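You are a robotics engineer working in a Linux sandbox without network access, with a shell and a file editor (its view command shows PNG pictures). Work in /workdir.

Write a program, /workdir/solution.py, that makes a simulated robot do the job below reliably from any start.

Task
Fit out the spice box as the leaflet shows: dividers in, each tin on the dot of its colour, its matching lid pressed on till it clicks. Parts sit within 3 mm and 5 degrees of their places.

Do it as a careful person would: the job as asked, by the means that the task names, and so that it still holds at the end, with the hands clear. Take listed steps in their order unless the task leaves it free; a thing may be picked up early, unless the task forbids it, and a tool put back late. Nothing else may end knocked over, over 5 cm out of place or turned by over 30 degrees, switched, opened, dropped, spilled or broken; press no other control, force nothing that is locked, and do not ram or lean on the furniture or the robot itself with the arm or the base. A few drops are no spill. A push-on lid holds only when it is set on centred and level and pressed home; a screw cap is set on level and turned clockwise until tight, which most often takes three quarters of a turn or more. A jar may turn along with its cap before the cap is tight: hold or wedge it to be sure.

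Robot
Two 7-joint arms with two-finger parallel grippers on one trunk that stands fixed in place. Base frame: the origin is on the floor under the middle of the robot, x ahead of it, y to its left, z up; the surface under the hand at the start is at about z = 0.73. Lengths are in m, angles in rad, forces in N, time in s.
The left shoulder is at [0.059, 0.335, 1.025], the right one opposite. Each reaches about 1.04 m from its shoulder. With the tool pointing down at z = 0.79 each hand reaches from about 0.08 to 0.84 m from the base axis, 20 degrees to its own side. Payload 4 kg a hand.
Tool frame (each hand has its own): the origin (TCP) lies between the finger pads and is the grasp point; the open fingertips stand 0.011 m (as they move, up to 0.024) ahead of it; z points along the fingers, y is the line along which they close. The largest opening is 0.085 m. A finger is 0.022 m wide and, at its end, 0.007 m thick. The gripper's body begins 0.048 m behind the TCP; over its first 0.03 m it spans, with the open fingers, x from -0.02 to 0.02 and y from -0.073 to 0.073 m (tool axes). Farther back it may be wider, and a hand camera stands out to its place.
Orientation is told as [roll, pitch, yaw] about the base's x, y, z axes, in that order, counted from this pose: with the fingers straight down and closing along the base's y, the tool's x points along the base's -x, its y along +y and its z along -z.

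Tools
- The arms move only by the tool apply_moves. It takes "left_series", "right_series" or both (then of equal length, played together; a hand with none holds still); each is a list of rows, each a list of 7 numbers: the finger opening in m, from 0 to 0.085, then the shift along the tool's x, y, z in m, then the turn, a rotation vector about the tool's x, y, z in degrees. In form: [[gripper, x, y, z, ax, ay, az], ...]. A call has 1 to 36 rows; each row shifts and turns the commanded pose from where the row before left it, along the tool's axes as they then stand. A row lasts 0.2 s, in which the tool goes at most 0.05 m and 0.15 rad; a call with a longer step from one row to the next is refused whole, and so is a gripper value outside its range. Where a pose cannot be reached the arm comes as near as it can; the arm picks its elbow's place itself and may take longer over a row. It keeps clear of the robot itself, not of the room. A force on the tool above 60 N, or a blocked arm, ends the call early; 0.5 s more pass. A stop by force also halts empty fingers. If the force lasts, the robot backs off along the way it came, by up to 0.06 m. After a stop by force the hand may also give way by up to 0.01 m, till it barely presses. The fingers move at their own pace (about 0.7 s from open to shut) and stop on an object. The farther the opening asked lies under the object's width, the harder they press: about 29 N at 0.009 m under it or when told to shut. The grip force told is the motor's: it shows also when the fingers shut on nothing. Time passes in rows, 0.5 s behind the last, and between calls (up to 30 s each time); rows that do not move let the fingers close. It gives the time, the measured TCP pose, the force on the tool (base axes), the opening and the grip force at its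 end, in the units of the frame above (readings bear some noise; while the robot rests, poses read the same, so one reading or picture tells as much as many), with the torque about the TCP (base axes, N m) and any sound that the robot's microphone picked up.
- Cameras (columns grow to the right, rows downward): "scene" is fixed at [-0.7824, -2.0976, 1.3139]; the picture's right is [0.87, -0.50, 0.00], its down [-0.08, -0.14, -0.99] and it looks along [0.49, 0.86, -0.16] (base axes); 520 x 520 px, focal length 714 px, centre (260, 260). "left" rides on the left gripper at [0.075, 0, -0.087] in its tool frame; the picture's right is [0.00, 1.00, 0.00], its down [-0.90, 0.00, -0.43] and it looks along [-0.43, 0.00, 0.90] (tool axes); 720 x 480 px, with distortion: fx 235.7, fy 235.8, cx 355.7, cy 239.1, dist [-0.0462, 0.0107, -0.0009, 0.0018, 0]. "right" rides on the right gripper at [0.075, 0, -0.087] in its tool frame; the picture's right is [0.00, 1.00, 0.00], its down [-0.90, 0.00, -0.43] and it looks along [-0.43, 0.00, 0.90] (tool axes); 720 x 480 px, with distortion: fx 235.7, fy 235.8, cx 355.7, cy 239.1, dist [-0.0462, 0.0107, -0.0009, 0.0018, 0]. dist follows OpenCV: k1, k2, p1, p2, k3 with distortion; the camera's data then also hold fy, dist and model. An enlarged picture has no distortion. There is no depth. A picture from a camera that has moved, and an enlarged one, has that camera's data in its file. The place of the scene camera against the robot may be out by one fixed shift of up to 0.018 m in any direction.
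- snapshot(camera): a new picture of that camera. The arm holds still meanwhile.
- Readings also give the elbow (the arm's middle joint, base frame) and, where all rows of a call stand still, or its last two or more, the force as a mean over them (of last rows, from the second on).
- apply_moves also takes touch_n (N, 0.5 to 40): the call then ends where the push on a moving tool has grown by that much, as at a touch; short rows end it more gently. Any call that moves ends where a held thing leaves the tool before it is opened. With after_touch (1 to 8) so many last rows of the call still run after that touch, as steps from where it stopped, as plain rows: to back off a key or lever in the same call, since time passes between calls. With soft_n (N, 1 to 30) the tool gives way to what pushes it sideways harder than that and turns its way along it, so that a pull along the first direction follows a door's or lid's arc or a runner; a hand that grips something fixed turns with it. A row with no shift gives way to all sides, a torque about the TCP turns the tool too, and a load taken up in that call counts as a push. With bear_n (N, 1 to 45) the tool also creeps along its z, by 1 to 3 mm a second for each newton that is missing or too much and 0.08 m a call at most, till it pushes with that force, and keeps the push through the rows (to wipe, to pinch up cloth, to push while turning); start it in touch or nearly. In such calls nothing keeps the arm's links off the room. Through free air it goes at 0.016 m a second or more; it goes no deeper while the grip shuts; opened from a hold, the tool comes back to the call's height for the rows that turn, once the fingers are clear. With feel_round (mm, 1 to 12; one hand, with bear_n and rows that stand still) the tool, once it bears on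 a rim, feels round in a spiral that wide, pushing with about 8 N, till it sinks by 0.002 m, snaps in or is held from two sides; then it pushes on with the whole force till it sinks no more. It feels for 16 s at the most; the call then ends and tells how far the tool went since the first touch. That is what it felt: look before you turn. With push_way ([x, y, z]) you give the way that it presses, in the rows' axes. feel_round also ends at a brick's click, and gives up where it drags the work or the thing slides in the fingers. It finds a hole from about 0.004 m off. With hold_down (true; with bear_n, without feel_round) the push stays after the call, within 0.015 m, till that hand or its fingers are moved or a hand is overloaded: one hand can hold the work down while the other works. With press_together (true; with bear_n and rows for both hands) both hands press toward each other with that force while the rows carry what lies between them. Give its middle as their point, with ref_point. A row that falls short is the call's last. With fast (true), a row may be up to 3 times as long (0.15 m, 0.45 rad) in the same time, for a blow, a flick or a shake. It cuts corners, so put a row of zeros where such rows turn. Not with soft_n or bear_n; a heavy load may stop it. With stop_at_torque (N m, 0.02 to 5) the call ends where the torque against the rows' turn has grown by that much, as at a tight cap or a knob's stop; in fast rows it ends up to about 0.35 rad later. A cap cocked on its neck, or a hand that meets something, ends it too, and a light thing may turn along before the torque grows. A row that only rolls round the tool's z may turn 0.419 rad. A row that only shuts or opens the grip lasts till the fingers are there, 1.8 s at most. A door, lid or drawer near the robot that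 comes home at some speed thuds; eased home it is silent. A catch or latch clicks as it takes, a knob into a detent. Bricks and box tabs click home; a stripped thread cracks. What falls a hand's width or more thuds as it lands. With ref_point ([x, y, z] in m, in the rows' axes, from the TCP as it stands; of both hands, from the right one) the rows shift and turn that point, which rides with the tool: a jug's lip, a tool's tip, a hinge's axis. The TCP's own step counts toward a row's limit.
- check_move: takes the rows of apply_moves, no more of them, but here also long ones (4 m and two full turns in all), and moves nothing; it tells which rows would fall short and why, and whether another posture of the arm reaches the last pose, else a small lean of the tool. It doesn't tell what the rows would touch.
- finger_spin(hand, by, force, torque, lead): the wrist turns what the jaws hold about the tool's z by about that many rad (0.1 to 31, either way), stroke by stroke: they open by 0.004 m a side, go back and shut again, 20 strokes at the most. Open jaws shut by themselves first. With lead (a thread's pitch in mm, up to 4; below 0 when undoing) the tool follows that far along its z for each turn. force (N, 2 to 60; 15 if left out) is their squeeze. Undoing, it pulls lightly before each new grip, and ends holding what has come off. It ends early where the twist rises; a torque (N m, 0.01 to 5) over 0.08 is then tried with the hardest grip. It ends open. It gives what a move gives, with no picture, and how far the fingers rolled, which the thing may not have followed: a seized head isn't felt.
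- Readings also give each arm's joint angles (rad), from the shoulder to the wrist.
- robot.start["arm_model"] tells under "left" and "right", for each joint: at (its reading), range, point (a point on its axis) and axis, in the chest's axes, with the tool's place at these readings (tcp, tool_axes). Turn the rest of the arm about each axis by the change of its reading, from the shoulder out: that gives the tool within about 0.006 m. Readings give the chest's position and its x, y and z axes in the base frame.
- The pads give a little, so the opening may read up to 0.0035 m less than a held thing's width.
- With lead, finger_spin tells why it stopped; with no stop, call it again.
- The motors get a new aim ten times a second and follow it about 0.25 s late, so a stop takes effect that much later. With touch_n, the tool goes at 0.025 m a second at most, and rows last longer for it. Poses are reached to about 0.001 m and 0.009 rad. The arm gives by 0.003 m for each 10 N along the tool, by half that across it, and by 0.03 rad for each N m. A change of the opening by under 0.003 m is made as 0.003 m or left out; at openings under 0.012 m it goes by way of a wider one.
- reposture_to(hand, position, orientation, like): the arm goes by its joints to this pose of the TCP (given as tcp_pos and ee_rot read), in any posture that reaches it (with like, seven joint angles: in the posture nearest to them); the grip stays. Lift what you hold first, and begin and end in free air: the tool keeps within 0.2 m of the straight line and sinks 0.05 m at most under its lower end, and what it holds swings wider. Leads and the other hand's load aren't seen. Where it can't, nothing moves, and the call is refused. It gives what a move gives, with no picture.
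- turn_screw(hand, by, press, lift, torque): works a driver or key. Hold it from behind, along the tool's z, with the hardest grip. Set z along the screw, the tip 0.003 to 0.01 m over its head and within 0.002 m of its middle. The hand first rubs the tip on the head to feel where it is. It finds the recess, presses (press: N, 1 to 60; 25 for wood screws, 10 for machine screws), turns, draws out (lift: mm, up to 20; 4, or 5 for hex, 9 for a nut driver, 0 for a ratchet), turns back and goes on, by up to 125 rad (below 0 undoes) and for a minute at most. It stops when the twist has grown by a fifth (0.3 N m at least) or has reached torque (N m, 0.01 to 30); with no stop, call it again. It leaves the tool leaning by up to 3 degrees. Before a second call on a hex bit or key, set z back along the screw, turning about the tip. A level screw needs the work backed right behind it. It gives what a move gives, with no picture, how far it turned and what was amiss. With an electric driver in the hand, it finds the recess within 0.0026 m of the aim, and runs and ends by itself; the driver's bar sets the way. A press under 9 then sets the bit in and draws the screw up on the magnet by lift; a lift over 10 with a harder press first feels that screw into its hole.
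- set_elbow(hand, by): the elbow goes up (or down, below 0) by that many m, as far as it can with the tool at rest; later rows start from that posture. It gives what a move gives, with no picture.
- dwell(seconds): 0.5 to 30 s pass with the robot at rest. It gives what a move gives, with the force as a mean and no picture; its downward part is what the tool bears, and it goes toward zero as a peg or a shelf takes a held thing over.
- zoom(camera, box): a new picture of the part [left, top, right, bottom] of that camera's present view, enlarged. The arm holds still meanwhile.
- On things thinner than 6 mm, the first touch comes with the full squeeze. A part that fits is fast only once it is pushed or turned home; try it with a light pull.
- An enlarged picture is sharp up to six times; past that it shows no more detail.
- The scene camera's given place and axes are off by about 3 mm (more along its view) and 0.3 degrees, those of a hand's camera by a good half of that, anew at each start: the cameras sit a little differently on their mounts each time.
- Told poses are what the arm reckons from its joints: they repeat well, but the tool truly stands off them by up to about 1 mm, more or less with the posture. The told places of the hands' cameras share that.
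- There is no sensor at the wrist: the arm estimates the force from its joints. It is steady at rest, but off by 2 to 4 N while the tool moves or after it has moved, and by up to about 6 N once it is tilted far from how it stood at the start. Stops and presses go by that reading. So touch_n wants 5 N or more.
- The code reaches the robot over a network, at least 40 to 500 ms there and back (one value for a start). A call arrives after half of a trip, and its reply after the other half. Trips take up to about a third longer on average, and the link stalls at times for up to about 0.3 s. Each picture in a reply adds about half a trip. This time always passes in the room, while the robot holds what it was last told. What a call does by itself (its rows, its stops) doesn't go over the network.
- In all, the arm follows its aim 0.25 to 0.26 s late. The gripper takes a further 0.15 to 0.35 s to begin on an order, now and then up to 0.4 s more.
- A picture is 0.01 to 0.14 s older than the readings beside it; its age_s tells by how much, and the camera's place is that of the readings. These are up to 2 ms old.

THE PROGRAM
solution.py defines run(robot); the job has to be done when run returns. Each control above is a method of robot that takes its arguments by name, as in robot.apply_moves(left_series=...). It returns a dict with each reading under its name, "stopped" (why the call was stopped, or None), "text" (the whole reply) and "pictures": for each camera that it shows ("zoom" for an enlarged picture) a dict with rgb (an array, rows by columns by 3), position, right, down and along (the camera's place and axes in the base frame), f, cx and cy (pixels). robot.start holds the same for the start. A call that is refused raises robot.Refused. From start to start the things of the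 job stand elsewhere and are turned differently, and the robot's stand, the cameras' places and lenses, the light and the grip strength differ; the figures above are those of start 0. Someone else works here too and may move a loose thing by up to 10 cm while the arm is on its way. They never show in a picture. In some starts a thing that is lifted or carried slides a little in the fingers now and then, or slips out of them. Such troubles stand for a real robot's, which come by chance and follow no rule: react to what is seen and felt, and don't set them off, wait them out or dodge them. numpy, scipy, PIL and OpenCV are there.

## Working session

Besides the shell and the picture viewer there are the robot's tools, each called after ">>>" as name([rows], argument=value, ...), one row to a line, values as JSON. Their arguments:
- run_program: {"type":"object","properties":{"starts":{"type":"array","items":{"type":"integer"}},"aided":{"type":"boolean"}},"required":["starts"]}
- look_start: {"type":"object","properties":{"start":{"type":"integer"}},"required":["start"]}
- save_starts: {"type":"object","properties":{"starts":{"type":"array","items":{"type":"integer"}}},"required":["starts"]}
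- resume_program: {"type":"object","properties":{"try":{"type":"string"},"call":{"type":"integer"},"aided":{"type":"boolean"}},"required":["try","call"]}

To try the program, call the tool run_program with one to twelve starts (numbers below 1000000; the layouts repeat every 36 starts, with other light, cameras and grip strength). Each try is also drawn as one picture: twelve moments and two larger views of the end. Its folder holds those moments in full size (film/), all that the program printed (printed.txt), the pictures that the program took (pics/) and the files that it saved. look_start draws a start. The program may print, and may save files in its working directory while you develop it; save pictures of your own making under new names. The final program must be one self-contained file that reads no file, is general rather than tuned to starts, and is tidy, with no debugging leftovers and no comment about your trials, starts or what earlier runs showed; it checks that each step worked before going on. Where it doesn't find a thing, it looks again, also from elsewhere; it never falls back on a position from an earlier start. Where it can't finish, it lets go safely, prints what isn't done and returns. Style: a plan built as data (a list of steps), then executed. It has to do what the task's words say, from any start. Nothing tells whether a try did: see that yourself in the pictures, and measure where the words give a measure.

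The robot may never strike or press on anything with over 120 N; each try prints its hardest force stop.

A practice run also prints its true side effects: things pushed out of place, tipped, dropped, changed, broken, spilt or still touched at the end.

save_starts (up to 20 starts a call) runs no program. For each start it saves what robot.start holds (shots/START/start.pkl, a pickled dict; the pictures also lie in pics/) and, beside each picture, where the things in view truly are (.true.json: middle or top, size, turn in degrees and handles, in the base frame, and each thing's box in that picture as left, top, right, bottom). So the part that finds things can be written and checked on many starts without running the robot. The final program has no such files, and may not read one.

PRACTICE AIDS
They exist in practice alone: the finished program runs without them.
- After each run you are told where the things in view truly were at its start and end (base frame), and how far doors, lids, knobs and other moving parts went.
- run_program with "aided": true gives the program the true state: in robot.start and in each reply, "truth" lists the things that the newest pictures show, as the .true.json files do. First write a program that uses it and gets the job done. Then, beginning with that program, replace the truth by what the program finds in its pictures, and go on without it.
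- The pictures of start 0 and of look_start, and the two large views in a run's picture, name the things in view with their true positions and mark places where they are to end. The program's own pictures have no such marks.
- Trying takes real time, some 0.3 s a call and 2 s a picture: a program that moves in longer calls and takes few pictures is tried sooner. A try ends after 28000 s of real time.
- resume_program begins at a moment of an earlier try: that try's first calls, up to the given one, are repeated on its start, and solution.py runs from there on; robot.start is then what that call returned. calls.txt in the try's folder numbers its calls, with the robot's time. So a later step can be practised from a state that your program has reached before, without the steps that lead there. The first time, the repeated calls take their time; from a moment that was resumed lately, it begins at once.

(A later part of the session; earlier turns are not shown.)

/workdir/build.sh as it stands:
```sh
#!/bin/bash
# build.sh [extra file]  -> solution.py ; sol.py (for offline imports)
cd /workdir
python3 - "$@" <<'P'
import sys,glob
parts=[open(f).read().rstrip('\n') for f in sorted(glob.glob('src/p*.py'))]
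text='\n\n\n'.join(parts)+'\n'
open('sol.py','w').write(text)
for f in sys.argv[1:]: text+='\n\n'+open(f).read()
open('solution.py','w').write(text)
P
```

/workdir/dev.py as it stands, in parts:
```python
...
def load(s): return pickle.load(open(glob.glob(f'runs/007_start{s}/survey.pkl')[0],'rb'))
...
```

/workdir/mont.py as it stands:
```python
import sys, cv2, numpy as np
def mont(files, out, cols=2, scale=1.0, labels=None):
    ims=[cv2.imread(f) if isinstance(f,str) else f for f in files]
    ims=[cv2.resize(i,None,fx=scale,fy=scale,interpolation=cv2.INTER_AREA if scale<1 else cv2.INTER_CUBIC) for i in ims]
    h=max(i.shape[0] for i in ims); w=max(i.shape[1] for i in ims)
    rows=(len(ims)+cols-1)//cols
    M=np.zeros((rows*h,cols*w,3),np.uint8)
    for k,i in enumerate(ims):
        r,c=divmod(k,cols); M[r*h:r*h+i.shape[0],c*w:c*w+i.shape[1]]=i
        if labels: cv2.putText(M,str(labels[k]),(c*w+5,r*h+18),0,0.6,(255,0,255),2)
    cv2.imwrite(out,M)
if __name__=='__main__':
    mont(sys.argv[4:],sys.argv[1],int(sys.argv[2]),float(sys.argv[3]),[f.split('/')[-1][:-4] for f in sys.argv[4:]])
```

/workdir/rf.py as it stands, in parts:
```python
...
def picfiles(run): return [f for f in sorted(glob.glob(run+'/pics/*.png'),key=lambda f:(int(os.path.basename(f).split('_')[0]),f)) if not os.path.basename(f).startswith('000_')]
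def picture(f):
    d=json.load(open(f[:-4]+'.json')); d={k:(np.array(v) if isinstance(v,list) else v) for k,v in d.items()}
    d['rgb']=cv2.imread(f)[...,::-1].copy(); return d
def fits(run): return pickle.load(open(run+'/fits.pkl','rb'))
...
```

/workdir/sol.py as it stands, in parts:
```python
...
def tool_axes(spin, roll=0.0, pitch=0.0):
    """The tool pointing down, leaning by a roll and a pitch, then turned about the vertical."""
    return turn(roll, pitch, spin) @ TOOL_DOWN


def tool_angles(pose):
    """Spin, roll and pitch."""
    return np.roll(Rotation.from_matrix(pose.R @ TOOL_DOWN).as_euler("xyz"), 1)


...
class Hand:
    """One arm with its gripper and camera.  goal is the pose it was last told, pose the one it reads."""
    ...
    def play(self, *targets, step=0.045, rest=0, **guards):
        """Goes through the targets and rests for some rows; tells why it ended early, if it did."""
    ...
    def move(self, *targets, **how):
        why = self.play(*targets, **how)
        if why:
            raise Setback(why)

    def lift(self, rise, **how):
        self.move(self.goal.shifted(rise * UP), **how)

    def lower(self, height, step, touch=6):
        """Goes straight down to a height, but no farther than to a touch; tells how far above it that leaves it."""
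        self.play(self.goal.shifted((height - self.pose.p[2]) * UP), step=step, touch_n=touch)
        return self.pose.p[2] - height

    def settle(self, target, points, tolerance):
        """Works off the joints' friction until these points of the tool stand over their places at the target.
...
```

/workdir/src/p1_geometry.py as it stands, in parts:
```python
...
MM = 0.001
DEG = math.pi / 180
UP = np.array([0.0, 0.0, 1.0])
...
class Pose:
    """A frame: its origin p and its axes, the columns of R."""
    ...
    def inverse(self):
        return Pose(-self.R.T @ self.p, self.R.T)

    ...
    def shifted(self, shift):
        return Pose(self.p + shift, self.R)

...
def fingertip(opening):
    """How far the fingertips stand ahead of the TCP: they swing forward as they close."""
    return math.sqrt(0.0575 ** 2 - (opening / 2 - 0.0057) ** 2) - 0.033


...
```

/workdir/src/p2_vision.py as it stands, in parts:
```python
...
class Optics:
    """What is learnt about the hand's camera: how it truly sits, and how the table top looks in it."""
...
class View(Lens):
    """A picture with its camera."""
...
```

```bash
cd /workdir && grep -E "lower to 755|choice" runs/020_start11/log.txt | tail -20 | cut -c1-140 | head -8; grep -n "^19[0-9]\|^ *19[0-9]" runs/020_start11/calls.txt | cut -c1-200 | head -5; python3 - <<'E'
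from rf import *
from mont import mont
a=cv2.imread(picfiles('runs/020_start11')[47]); b=cv2.imread(picfiles('runs/020_start3')[25]); 
import glob
f=sorted(glob.glob('runs/020_start11/film/*.png')); print(f[-4:])
mont([a,b],'view/a.png',2,1.0,['11','3'])
E
```

```text
[120 166s]    choice left 4 cost 27.4 at [672.78 135.84 755.37] ang [178.64   0.     0.  ] open 39
[124 173s]    lower to 755 left=8.8 went=53.0 drift=[ 0.5 -0.2] F=[1.7 0.4 1.2] w=38.9/39.0
[128 177s]    choice left 4 cost 27.4 at [673.39 135.51 755.37] ang [178.7   0.    0. ] open 39
[133 184s]    lower to 755 left=8.7 went=51.9 drift=[ 0.1 -0.7] F=[ 1.2 -0.3  1.2] w=38.9/39.0
[137 188s]    choice left 4 cost 27.4 at [673.43 135.48 755.37] ang [178.69   0.     0.  ] open 39
[142 196s]    lower to 755 left=8.8 went=52.9 drift=[-0.1 -0.9] F=[ 0.7 -0.1  1.2] w=38.9/39.0
[146 200s]    choice left 5 cost 27.4 at [673.34 135.35 755.37] ang [178.7   0.    0. ] open 39
[150 206s]    lower to 755 left=9.0 went=52.3 drift=[ 0.6 -0.5] F=[1.5 0.4 2. ] w=38.9/39.0
190:190 257.5 s apply_moves
191:191 257.6 s zoom
192:192 258.8 s apply_moves
193:193 262.0 s apply_moves
194:194 263.2 s apply_moves
['runs/020_start11/film/08_184s.png', 'runs/020_start11/film/09_207s.png', 'runs/020_start11/film/10_242s.png', 'runs/020_start11/film/11_278s.png']
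```

View /workdir/view/a.png

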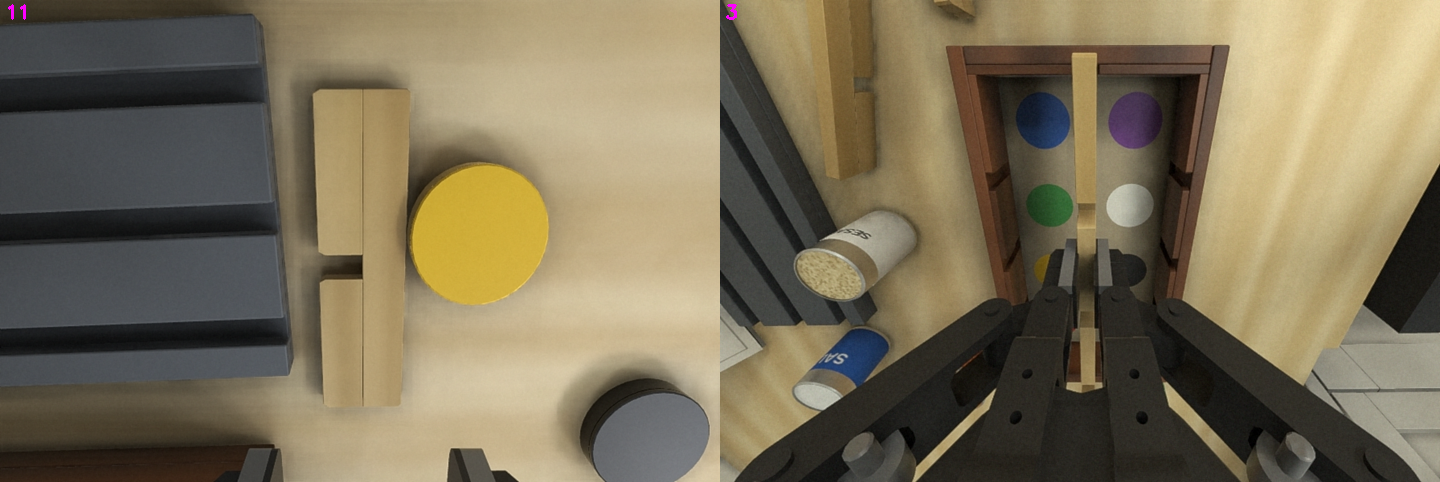

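```bash
cd /workdir && cat > x4.py <<'E'
np.set_printoptions(precision=1, suppress=True, linewidth=200)
def run(robot):
    h=Hand(robot,'left'); h.grip=0.039
    h.move(h.goal.shifted((0.772-h.pose.p[2])*UP),step=0.01,rest=2)
    for k in range(7):
        h.play(h.goal.shifted(-2*MM*UP),rest=2)
        print(h.pose.p*1000,h.force,round(h.opening*1000,1))
        if np.linalg.norm(h.force)>10: break
    robot.snapshot(camera='left'); robot.zoom(camera='left',box=[210,170,450,330])
E
./build.sh x4.py
```

```text
(no output)
```

>>> resume_program(try="020_start11", call=192)

```text
start 11: the program ran to its end; ended at 269 s after 11 calls; force stops 0; side effects: sb rack is still touched; picture: runs/021_start11/film.png
truly, at the start (base frame, m): spice box middle [0.561, 0.3, 0.754], turned -90.0 degrees; long divider middle [0.681, 0.3, 0.754], turned -90.0 degrees; short divider middle [0.721, 0.374, 0.754], turned -90.0 degrees; short divider middle [0.704, 0.136, 0.734], turned 179.0 degrees; short divider middle [0.761, 0.3, 0.754], turned -90.0 degrees; red tin middle [0.581, 0.571, 0.759], turned 61.0 degrees; yellow tin middle [0.306, 0.592, 0.759], turned -73.0 degrees; green tin middle [0.744, 0.576, 0.759], turned 155.0 degrees; blue tin middle [0.459, 0.521, 0.759], turned 88.0 degrees; orange tin middle [0.594, 0.486, 0.759], turned 145.0 degrees; black tin middle [0.405, 0.657, 0.759], turned 127.0 degrees; white tin middle [0.697, 0.506, 0.759], turned -172.0 degrees; purple tin middle [0.658, 0.668, 0.759], turned -167.0 degrees; red lid middle [0.434, -0.119, 0.737], turned 100.0 degrees; yellow lid middle [0.714, 0.095, 0.737], turned -163.0 degrees; green lid middle [0.494, 0.028, 0.737], turned 116.0 degrees
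truly, at the end (base frame, m): spice box middle [0.561, 0.3, 0.754], turned -90.0 degrees; long divider middle [0.561, 0.3, 0.762], turned -90.0 degrees; short divider middle [0.56, 0.359, 0.762], turned -180.0 degrees; short divider middle [0.704, 0.136, 0.734], turned 179.0 degrees; short divider middle [0.56, 0.3, 0.762], turned 0.0 degrees; green tin middle [0.744, 0.576, 0.759], turned 155.0 degrees; white tin middle [0.697, 0.506, 0.759], turned -172.0 degrees; purple tin middle [0.658, 0.668, 0.759], turned -167.0 degrees; red lid middle [0.434, -0.119, 0.737], turned 100.0 degrees; yellow lid middle [0.714, 0.095, 0.737], turned -163.0 degrees; green lid middle [0.494, 0.028, 0.737], turned 116.0 degrees; black lid middle [0.628, 0.018, 0.737], turned -132.0 degrees; white lid middle [0.664, -0.066, 0.737], turned 163.0 degrees; divider holder middle [0.722, 0.3, 0.739], turned -89.0 degrees; spice box leaflet middle [0.892, 0.315, 0.863], turned -91.0 degrees; long pillar middle [0.631, -0.16, 0.765], turned -90.0 degrees
[672.5 137.4 770.5] [ 0.7 -0.5  1.1] 38.9
[672.7 137.3 768.5] [ 0.2 -0.4  0.9] 38.9
[672.6 137.5 766.5] [0.  0.2 1.2] 38.9
[672.6 137.4 764.7] [ 0.  -0.4  1.9] 38.9
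[672.6 137.3 764.6] [-1.1 -0.2  4.6] 38.9
[672.7 137.1 764.5] [-2.2  0.3  7.4] 39.3
[672.8 136.9 764.4] [-3.4  0.9 10.2] 39.3
```

```bash
cd /workdir && python3 - <<'E'
from rf import *
f=picfiles('runs/021_start11'); print(f)
mont([cv2.imread(x) for x in f[-2:]],'view/a.png',2,1.0,['a','b'])
E
grep -B1 -A3 "found" runs/020_start11/log.txt | cut -c1-150 | head -3; python3 - <<'E'
import json,glob
for f in glob.glob('/workdir/shots/11/pics/*left*.true.json')+glob.glob('/workdir/shots/11/pics/*scene*.true.json'):
    d=json.load(open(f)); d=d if isinstance(d,list) else d.get('things',d)
    for t in d:
        if 'holder' in t['name']: print(t)
E
```

```text
['runs/021_start11/pics/223_left.png', 'runs/021_start11/pics/232_left.png', 'runs/021_start11/pics/233_zoom.png']
[42 54s]    fit calibrate box pic20 d=[ 0.1  -2.83 -0.92] r=[ 0.    0.   -0.04] sup=1.00 top=1.00 end=1.00 n=431
[42 54s] found True 20 box [560.28 298.98 754.  ] rpy[  0.     0.   -89.94] mount [-1.57  0.78 -0.79] rpy[0.14 0.02 0.01] table [4.95 0.31 0.07]
[42 54s]     blul(360,149) grel(493,27) purl(461,104) yell(713,94) blal(627,17) redl(433,-120) oral(383,261) whil(663,-67) blat(404,656) orat(593,484)
```

View /workdir/view/a.png

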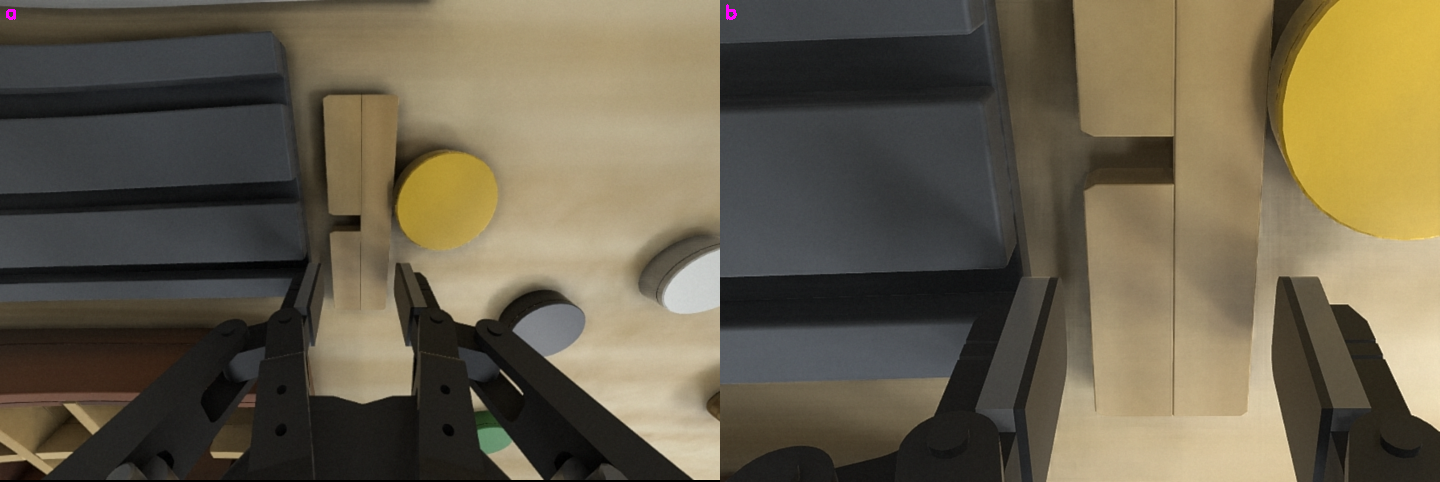

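```bash
cd /workdir && python3 - <<'E'
from rf import *
d=picture('runs/021_start11/pics/233_zoom.png'); F=fits('runs/020_start11')[-1]
v=View(d,0.0393,Optics(Pose(*F['mount']),F['table']))
cam=v.tool.inverse()@v.told@v.optics.mount
def back(u,x):
    r=cam.R@[(u[0]-d['cx'])/d['f'],(u[1]-d['cy'])/d['f'],1]; p=cam.p+r*(x*MM-cam.p[0])/r[0]
    return np.array([abs(p[1])-0.0393/2,fingertip(0.0393)-p[2]])*1000
for n,u in dict(padtip_in=(558,277),padtip_out=(598,277),padback_out=(649,408),br1=(620,305),br2=(650,340),br3=(663,358),br4=(690,400),br5=(715,425),l_pad_out=(305,277),l_pad_in=(338,277),l1=(262,310),l2=(243,340),l3=(215,410),l4=(190,425)).items(): print(n,*[back(u,x) for x in (6.5,8,11)])
im=cv2.resize(d['rgb'][250:480,150:720,::-1],None,fx=2.4,fy=2.4,interpolation=cv2.INTER_CUBIC); im=(255*(im/255.)**.55).astype(np.uint8); cv2.imwrite('view/a.png',im)
E
```

```text
padtip_in [ 1.26 -2.73] [ 0.76 -0.24] [-0.23  4.74]
padtip_out [ 8.85 -2.73] [ 8.18 -0.24] [6.86 4.74]
padback_out [ 8.66 33.31] [ 8.01 35.  ] [ 6.69 38.4 ]
br1 [10.76  6.84] [10.06  9.12] [ 8.65 13.68]
br2 [13.24 17.17] [12.49 19.22] [10.97 23.32]
br3 [14.   21.89] [13.22 23.83] [11.67 27.73]
br4 [15.06 31.63] [14.27 33.36] [12.67 36.83]
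br5 [16.86 36.72] [16.02 38.34] [14.34 41.58]
l_pad_out [ 7.45 -2.74] [ 6.88 -0.25] [5.76 4.72]
l_pad_in [ 1.18 -2.74] [ 0.76 -0.25] [-0.09  4.73]
l1 [13.02  8.4 ] [12.34 10.64] [10.97 15.13]
l2 [14.11 17.14] [13.4  19.19] [11.98 23.3 ]
l3 [13.84 33.7 ] [13.14 35.39] [11.73 38.76]
l4 [16.42 36.69] [15.66 38.32] [14.14 41.56]
```

View /workdir/view/a.png

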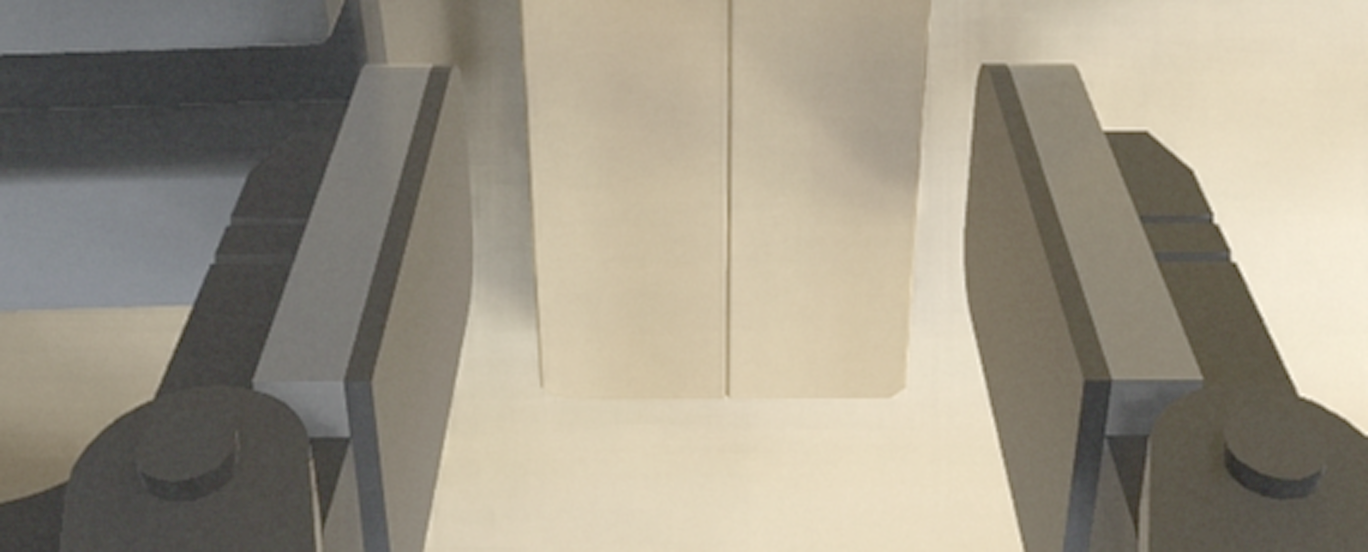

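```bash
cd /workdir && cat > x4.py <<'E'
np.set_printoptions(precision=2, suppress=True, linewidth=200)
def run(robot):
    h=Hand(robot,'left'); h.grip=0.0
    print(h.pose.p*1000,tool_angles(h.pose)/DEG)
    robot.zoom(camera='left',box=[270,20,450,140]); robot.zoom(camera='left',box=[270,300,450,420])
    for k in range(6):
        h.play(h.goal.shifted(-2.5*MM*UP),rest=2)
        print(h.pose.p*1000,tool_angles(h.pose)/DEG,h.force,round(h.opening*1000,1))
        if np.linalg.norm(h.force)>10: break
        if k in(1,5): robot.zoom(camera='left',box=[270,20,450,140]); robot.zoom(camera='left',box=[270,300,450,420])
    robot.snapshot(camera='left')
E
./build.sh x4.py
```

```text
(no output)
```

>>> resume_program(try="020_start3", call=63)

```text
start 3: the program ran to its end; ended at 111 s after 14 calls; force stops 0; side effects: sb long is still touched; picture: runs/022_start3/film.png
truly, at the start (base frame, m): spice box middle [0.455, 0.351, 0.754], turned -91.0 degrees; long divider middle [0.681, 0.3, 0.754], turned -90.0 degrees; short divider middle [0.596, 0.239, 0.746], turned -109.0 degrees; short divider middle [0.527, 0.149, 0.746], turned 95.0 degrees; short divider middle [0.761, 0.3, 0.754], turned -90.0 degrees; red tin middle [0.64, 0.739, 0.759], turned 72.0 degrees; yellow tin middle [0.728, 0.652, 0.759], turned -135.0 degrees; green tin middle [0.406, 0.52, 0.759], turned -73.0 degrees; blue tin middle [0.687, 0.476, 0.759], turned 10.0 degrees; orange tin middle [0.567, 0.476, 0.759], turned -157.0 degrees; black tin middle [0.491, 0.613, 0.759], turned -82.0 degrees; white tin middle [0.62, 0.349, 0.759], turned 2.0 degrees; purple tin middle [0.388, 0.707, 0.759], turned -173.0 degrees; red lid middle [0.562, -0.065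, 0.737], turned -60.0 degrees; yellow lid middle [0.616, 0.044, 0.737], turned -22.0 degrees; green lid middle [0.583, 0.13, 0.737], turned -116.0 degrees
truly, at the end (base frame, m): spice box middle [0.455, 0.351, 0.754], turned -91.0 degrees; long divider middle [0.455, 0.351, 0.785], turned -91.0 degrees; short divider middle [0.596, 0.239, 0.746], turned -109.0 degrees; short divider middle [0.527, 0.149, 0.746], turned 95.0 degrees; short divider middle [0.761, 0.3, 0.754], turned -90.0 degrees; red tin middle [0.64, 0.739, 0.759], turned 72.0 degrees; yellow tin middle [0.728, 0.652, 0.759], turned -135.0 degrees; green tin middle [0.406, 0.52, 0.759], turned -73.0 degrees; blue tin middle [0.687, 0.476, 0.759], turned 10.0 degrees; orange tin middle [0.567, 0.476, 0.759], turned -157.0 degrees; black tin middle [0.491, 0.613, 0.759], turned -82.0 degrees; white tin middle [0.62, 0.349, 0.759], turned 2.0 degrees; purple tin middle [0.388, 0.707, 0.759], turned -173.0 degrees; red lid middle [0.562, -0.065, 0.737], turned -60.0 degrees; yellow lid middle [0.616, 0.044, 0.737], turned -22.0 degrees; blue lid middle [0.44, 0.09, 0.737], turned -171.0 degrees
[453.9 322.  823.6] [88.64 -0.11  0.  ]
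[453.8 322.  821.5] [88.64  0.    0.  ] [ 1.1  0.5 -0.1] 8.1
[454.1 322.1 818.9] [88.64  0.    0.  ] [ 0.3  0.4 -0.1] 8.1
[454.1 322.1 816.5] [88.58  0.   -0.17] [ 0.6 -0.1  0.7] 8.1
[454.2 321.8 815.2] [88.58 -0.11 -0.4 ] [ 0.8 -0.9  2. ] 8.1
[454.4 321.8 812.7] [88.58 -0.11 -0.4 ] [ 1.3 -0.8  1.6] 8.1
[453.8 321.7 808.8] [88.64 -0.11  0.11] [ 1.6 -0.3 -1. ] 8.1
```

```bash
cd /workdir && python3 - <<'E'
from rf import *
f=picfiles('runs/022_start3')[-7:-1]
g=lambda x:(255*(cv2.imread(x)/255.)**.7).astype(np.uint8)
mont([g(x) for x in f[0::2]+f[1::2]],'view/a.png',3,0.7,['823.6','818.9','808.8']*2)
E
```

```text
(no output)
```

View /workdir/view/a.png

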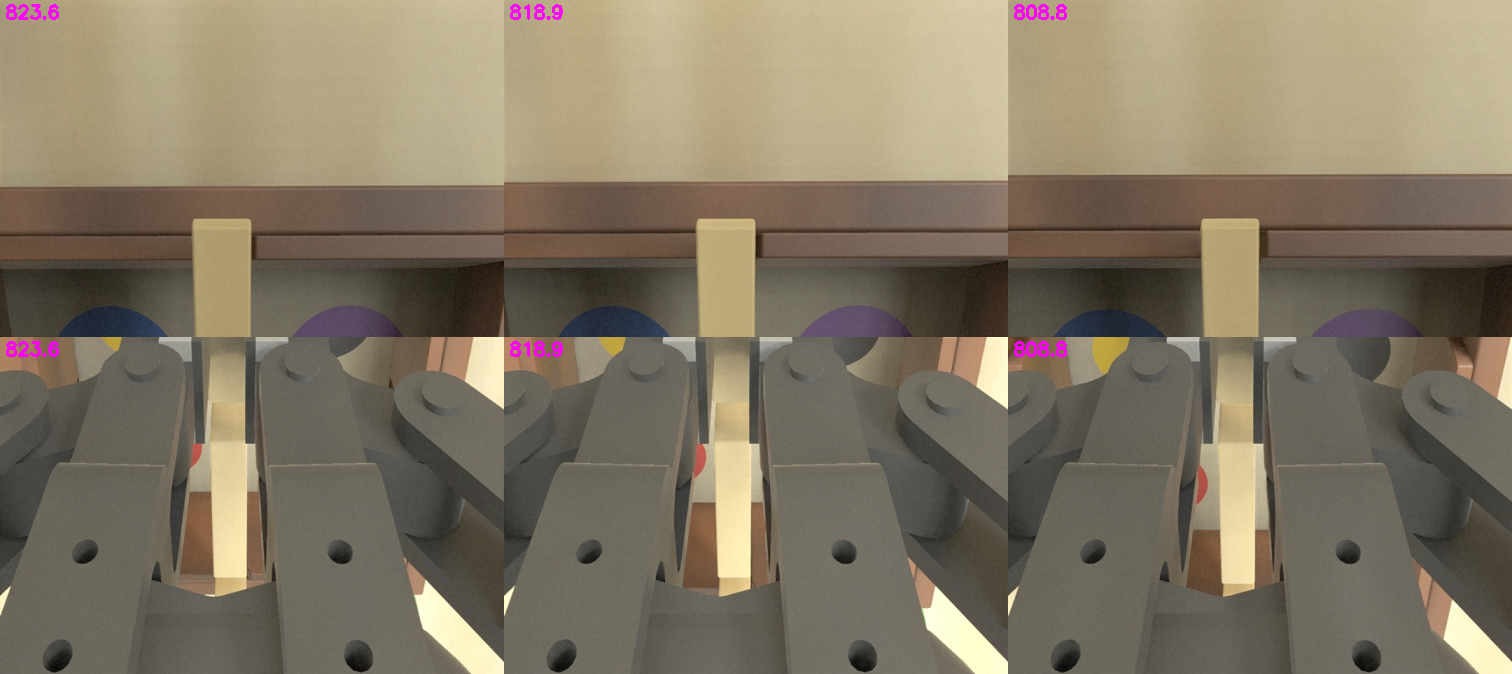

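```bash
cd /workdir && cat > x4.py <<'E'
np.set_printoptions(precision=2, suppress=True, linewidth=200)
L=open('log.txt','w')
class H(Hand):
    def take_in(s,r):
        super().take_in(r); s.torque=np.array(r['left_wrist_torque'])
def run(robot):
    h=H(robot,'left'); h.grip=0.0
    base=Pose(h.pose.p,tool_axes(tool_angles(h.pose)[0])); rim=0.778+0.0394
    foot=np.array([[.0865,0,.0394],[-.1445,0,.0394]])
    def st(): return f'z{(h.pose.p[2]-rim)*1000:5.1f} p{tool_angles(h.pose)[2]/DEG:5.2f} T{(h.pose.R.T@h.torque)[1]:5.2f} F{h.force[2]:4.1f} xy{(base.inverse()(h.pose.p))[:2]*1000}'
    for dx,dy in [(0,0),(.6,0),(-.6,0),(0,.6),(0,-.6),(1.2,0),(-1.2,0),(0,1.2),(0,-1.2),(1,1),(-1,1),(1,-1),(-1,-1),(0,0)]:
        t=base@Pose([dx*MM,dy*MM,0]); t.p[2]=rim+3*MM
        h.settle(t,foot,0.25*MM); a=st()
        h.lower(rim-3.5*MM,step=2.5*MM); h.move(rest=2); b=st()
        m=h.goal; way=[]
        for k in range(1,25):
            way.append(m@Pose([2*MM*math.sin(k*math.pi/3)*math.cos(k*math.pi/8),2*MM*math.sin(k*math.pi/3)*math.sin(k*math.pi/8),k*0.04*MM]))
        h.play(*way,rest=2); c=st()
        print(dx,dy,'|',a[:18],'|',b,'|',c,file=L,flush=True)
        h.lift(14*MM,step=5*MM)
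    robot.snapshot(camera='left')
E
./build.sh x4.py
```

```text
(no output)
```

>>> resume_program(try="020_start3", call=63)

```text
start 3: the program ran to its end; ended at 356 s after 164 calls; force stops 0; side effects: sb long is still touched; picture: runs/023_start3/film.png
truly, at the start (base frame, m): spice box middle [0.455, 0.351, 0.754], turned -91.0 degrees; long divider middle [0.681, 0.3, 0.754], turned -90.0 degrees; short divider middle [0.596, 0.239, 0.746], turned -109.0 degrees; short divider middle [0.527, 0.149, 0.746], turned 95.0 degrees; short divider middle [0.761, 0.3, 0.754], turned -90.0 degrees; red tin middle [0.64, 0.739, 0.759], turned 72.0 degrees; yellow tin middle [0.728, 0.652, 0.759], turned -135.0 degrees; green tin middle [0.406, 0.52, 0.759], turned -73.0 degrees; blue tin middle [0.687, 0.476, 0.759], turned 10.0 degrees; orange tin middle [0.567, 0.476, 0.759], turned -157.0 degrees; black tin middle [0.491, 0.613, 0.759], turned -82.0 degrees; white tin middle [0.62, 0.349, 0.759], turned 2.0 degrees; purple tin middle [0.388, 0.707, 0.759], turned -173.0 degrees; red lid middle [0.562, -0.065, 0.737], turned -60.0 degrees; yellow lid middle [0.616, 0.044, 0.737], turned -22.0 degrees; green lid middle [0.583, 0.13, 0.737], turned -116.0 degrees
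truly, at the end (base frame, m): spice box middle [0.454, 0.351, 0.754], turned -91.0 degrees; long divider middle [0.455, 0.352, 0.805], turned -91.0 degrees; short divider middle [0.596, 0.239, 0.746], turned -109.0 degrees; short divider middle [0.527, 0.149, 0.746], turned 95.0 degrees; short divider middle [0.761, 0.3, 0.754], turned -90.0 degrees; red tin middle [0.64, 0.739, 0.759], turned 72.0 degrees; yellow tin middle [0.728, 0.652, 0.759], turned -135.0 degrees; green tin middle [0.406, 0.52, 0.759], turned -73.0 degrees; blue tin middle [0.687, 0.476, 0.759], turned 10.0 degrees; orange tin middle [0.567, 0.476, 0.759], turned -157.0 degrees; black tin middle [0.491, 0.613, 0.759], turned -82.0 degrees; white tin middle [0.62, 0.349, 0.759], turned 2.0 degrees; purple tin middle [0.388, 0.707, 0.759], turned -173.0 degrees; red lid middle [0.562, -0.065, 0.737], turned -60.0 degrees; yellow lid middle [0.616, 0.044, 0.737], turned -22.0 degrees; blue lid middle [0.44, 0.09, 0.737], turned -171.0 degrees
```

```bash
cd /workdir && cat runs/023_start3/log.txt
```

```text
0 0 | z  8.6 p 0.00 T 0. | z -1.9 p-0.40 T-0.08 F 2.2 xy[ 0.39 -0.61] | z -2.6 p 0.00 T 0.13 F-1.9 xy[0.3  0.09]
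0.6 0 | z  4.0 p 0.00 T 0. | z -3.4 p 0.00 T-0.04 F 0.0 xy[ 0.5  -0.11] | z -3.4 p 0.11 T-0.12 F-0.5 xy[0.7  0.18]
-0.6 0 | z  5.0 p 0.11 T 0. | z -3.3 p 0.17 T 0.19 F 0.1 xy[-0.1  0.1] | z -3.4 p 0.17 T 0.35 F-1.2 xy[-0.09  0.4 ]
0 0.6 | z  6.3 p 0.17 T 0. | z -3.0 p 0.29 T 0.11 F 1.0 xy[-0.09  0.4 ] | z -2.9 p-0.11 T 0.13 F-1.3 xy[0.32 0.69]
0 -0.6 | z  7.5 p 0.40 T 0. | z  0.0 p 0.40 T 0.01 F-0.1 xy[-0.23 -1.19] | z  0.0 p 0.40 T-0.06 F-0.8 xy[-0.23 -1.09]
1.2 0 | z  5.0 p 0.17 T 0. | z -3.0 p 0.11 T-0.08 F-1.1 xy[0.4  0.19] | z -3.7 p 0.40 T 0.33 F-0.2 xy[0.61 0.39]
-1.2 0 | z  6.0 p 0.17 T 0. | z -2.1 p-0.40 T-0.24 F 2.2 xy[-0.  -0.1] | z -3.0 p 0.40 T 0.11 F 0.2 xy[-0.11 -0.3 ]
0 1.2 | z  7.3 p 0.17 T 0. | z -4.0 p 0.17 T-0.02 F-1.4 xy[0.02 0.8 ] | z -4.3 p 0.17 T-0.05 F-1.0 xy[0.22 0.99]
0 -1.2 | z  7.9 p-0.11 T 0. | z  0.7 p 0.00 T 0.40 F 2.4 xy[ 0.27 -1.31] | z  0.5 p-0.23 T-0.02 F-1.2 xy[-0.02 -0.8 ]
1 1 | z  3.9 p 0.29 T 0. | z -1.4 p 0.80 T 0.31 F 3.6 xy[1.61 0.46] | z -2.6 p 0.80 T 0.29 F 2.1 xy[2.43 1.24]
-1 1 | z  4.6 p 0.00 T-0. | z -2.6 p 0.00 T-0.00 F 0.8 xy[-0.48  0.71] | z -2.8 p 0.11 T-0.10 F 0.1 xy[-0.48  0.81]
1 -1 | z  5.7 p 0.00 T 0. | z -2.2 p-0.69 T-0.45 F 1.6 xy[ 0.68 -0.82] | z -3.1 p-0.17 T 0.18 F-1.2 xy[ 1.19 -0.33]
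-1 -1 | z  7.6 p-0.11 T 0. | z  0.4 p 0.23 T 0.19 F 1.7 xy[-1.33 -1.37] | z  0.0 p-0.11 T 0.23 F 0.8 xy[-1.03 -1.38]
0 0 | z  4.3 p-0.34 T 0. | z -3.0 p-0.57 T-0.14 F 1.6 xy[-0.11 -0.4 ] | z -3.5 p-0.23 T 0.03 F 0.1 xy[0.5  0.19]
```

```bash
cd /workdir && for r in runs/019_start{0,2,5,7,11,18} runs/020_start3; do echo $r; grep -E "cand long" $r/log.txt | awk '!s[$3$4$5]++' | cut -c12-130 | head -4; done; grep -E "cand short" runs/019_start{18,11,7}/log.txt | cut -c10-140 | awk '!s[$1$4$5$6]++' | head -22
```

```text
runs/019_start0
long [672. 312. 754.] [0.48 0.   0.9  0.   0.87 0.78 0.78]
long [714. 331. 754.] [0.35 0.   0.65 0.   0.25 0.23 0.35]
long [670. 254. 754.] [0.32 0.   0.63 0.09 0.05 0.59 0.33]
runs/019_start2
long [672. 348. 754.] [0.5  0.   0.94 0.   0.85 0.86 0.8 ]
long [752. 354. 754.] [0.38 0.   0.83 0.   0.17 0.36 0.38]
long [752. 373. 754.] [0.38 0.   0.86 0.   0.37 0.15 0.43]
long [753. 321. 754.] [0.36 0.   0.75 0.   0.16 0.2  0.33]
runs/019_start5
long [670. 331. 754.] [0.51 0.   0.88 0.   0.89 0.76 0.79]
long [750. 335. 754.] [0.37 0.   0.74 0.   0.2  0.39 0.38]
long [749. 273. 754.] [0.33 0.   0.74 0.44 0.61 0.15 0.48]
long [670. 273. 754.] [0.31 0.   0.78 0.05 0.06 0.65 0.37]
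runs/019_start7
long [780. 300. 754.] [0.48 0.   0.75 0.   0.87 0.88 0.77]
long [780. 242. 754.] [0.32 0.   0.67 0.22 0.01 0.54 0.31]
runs/019_start11
long [680. 299. 754.] [0.49 0.   0.93 0.   0.78 0.75 0.75]
long [760. 315. 754.] [0.36 0.   0.7  0.   0.36 0.2  0.39]
long [721. 320. 754.] [0.35 0.   0.74 0.   0.26 0.26 0.37]
long [759. 242. 754.] [0.34 0.   0.74 0.   0.55 0.26 0.49]
runs/019_start18
long [750. 773. 746.] [0.31 0.   0.49 0.56 0.08 0.18 0.23]
long [698. 317. 734.] [ 0.31 -1.57  0.81  0.79  0.7   0.64  0.63]
runs/020_start3
long [681. 299. 754.] [0.46 0.   0.9  0.   0.69 0.8  0.71]
long [761. 304. 754.] [0.37 0.   0.7  0.   0.34 0.41 0.43]
long [760. 277. 754.] [0.35 0.   0.73 0.   0.15 0.17 0.31]
long [760. 361. 754.] [0.34 0.   0.76 0.08 0.05 0.3  0.3 ]
start18/log.txt:      cand short [749. 594. 746.] [0.55 0.   0.99 0.97 0.72 0.62 0.72]
start18/log.txt:      cand short [486. 402. 746.] [0.53 0.   0.89 0.73 0.83 0.53 0.72]
start18/log.txt:      cand short [746. 720. 746.] [0.51 0.   0.83 0.96 0.95 0.6  0.77]
start18/log.txt:      cand short [840. 271. 746.] [0.34 0.   0.66 0.31 0.24 0.14 0.32]
start11/log.txt:      cand short [720. 373. 754.] [0.68 0.   0.97 0.   0.99 0.25 0.77]
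start11/log.txt:      cand short [760. 300. 754.] [0.68 0.   0.99 0.   0.91 1.   0.9 ]
start11/log.txt:      cand short [792. 178. 746.] [0.36 0.   0.86 0.26 0.21 0.12 0.35]
start11/log.txt:      cand short [703. 135. 734.] [ 0.53 -1.57  0.87  0.9   0.86  0.03  0.63]
start7/log.txt:      cand short [679. 114. 746.] [0.49 0.   0.91 0.87 0.82 0.41 0.69]
start7/log.txt:      cand short [883. 627. 746.] [0.49 0.   0.92 0.77 0.72 0.79 0.73]
start7/log.txt:      cand short [705. 254. 746.] [0.48 0.   0.89 0.71 0.74 0.66 0.7 ]
start7/log.txt:      cand short [446. 225. 746.] [0.32 0.   0.   0.   0.   0.   0.06]
start7/log.txt:      cand short [480. 216. 746.] [0.31 0.   0.   0.   0.   0.   0.06]
start7/log.txt:      cand short [882. 627. 746.] [0.5  0.   0.9  0.91 0.73 0.9  0.75]
start7/log.txt:      cand short [678. 114. 746.] [0.52 0.   0.91 0.89 0.81 0.51 0.71]
start7/log.txt:      cand short [678. 113. 746.] [0.51 0.   0.9  0.87 0.8  0.37 0.68]
start7/log.txt:      cand short [704. 254. 746.] [0.48 0.   0.9  0.64 0.85 0.73 0.76]
```

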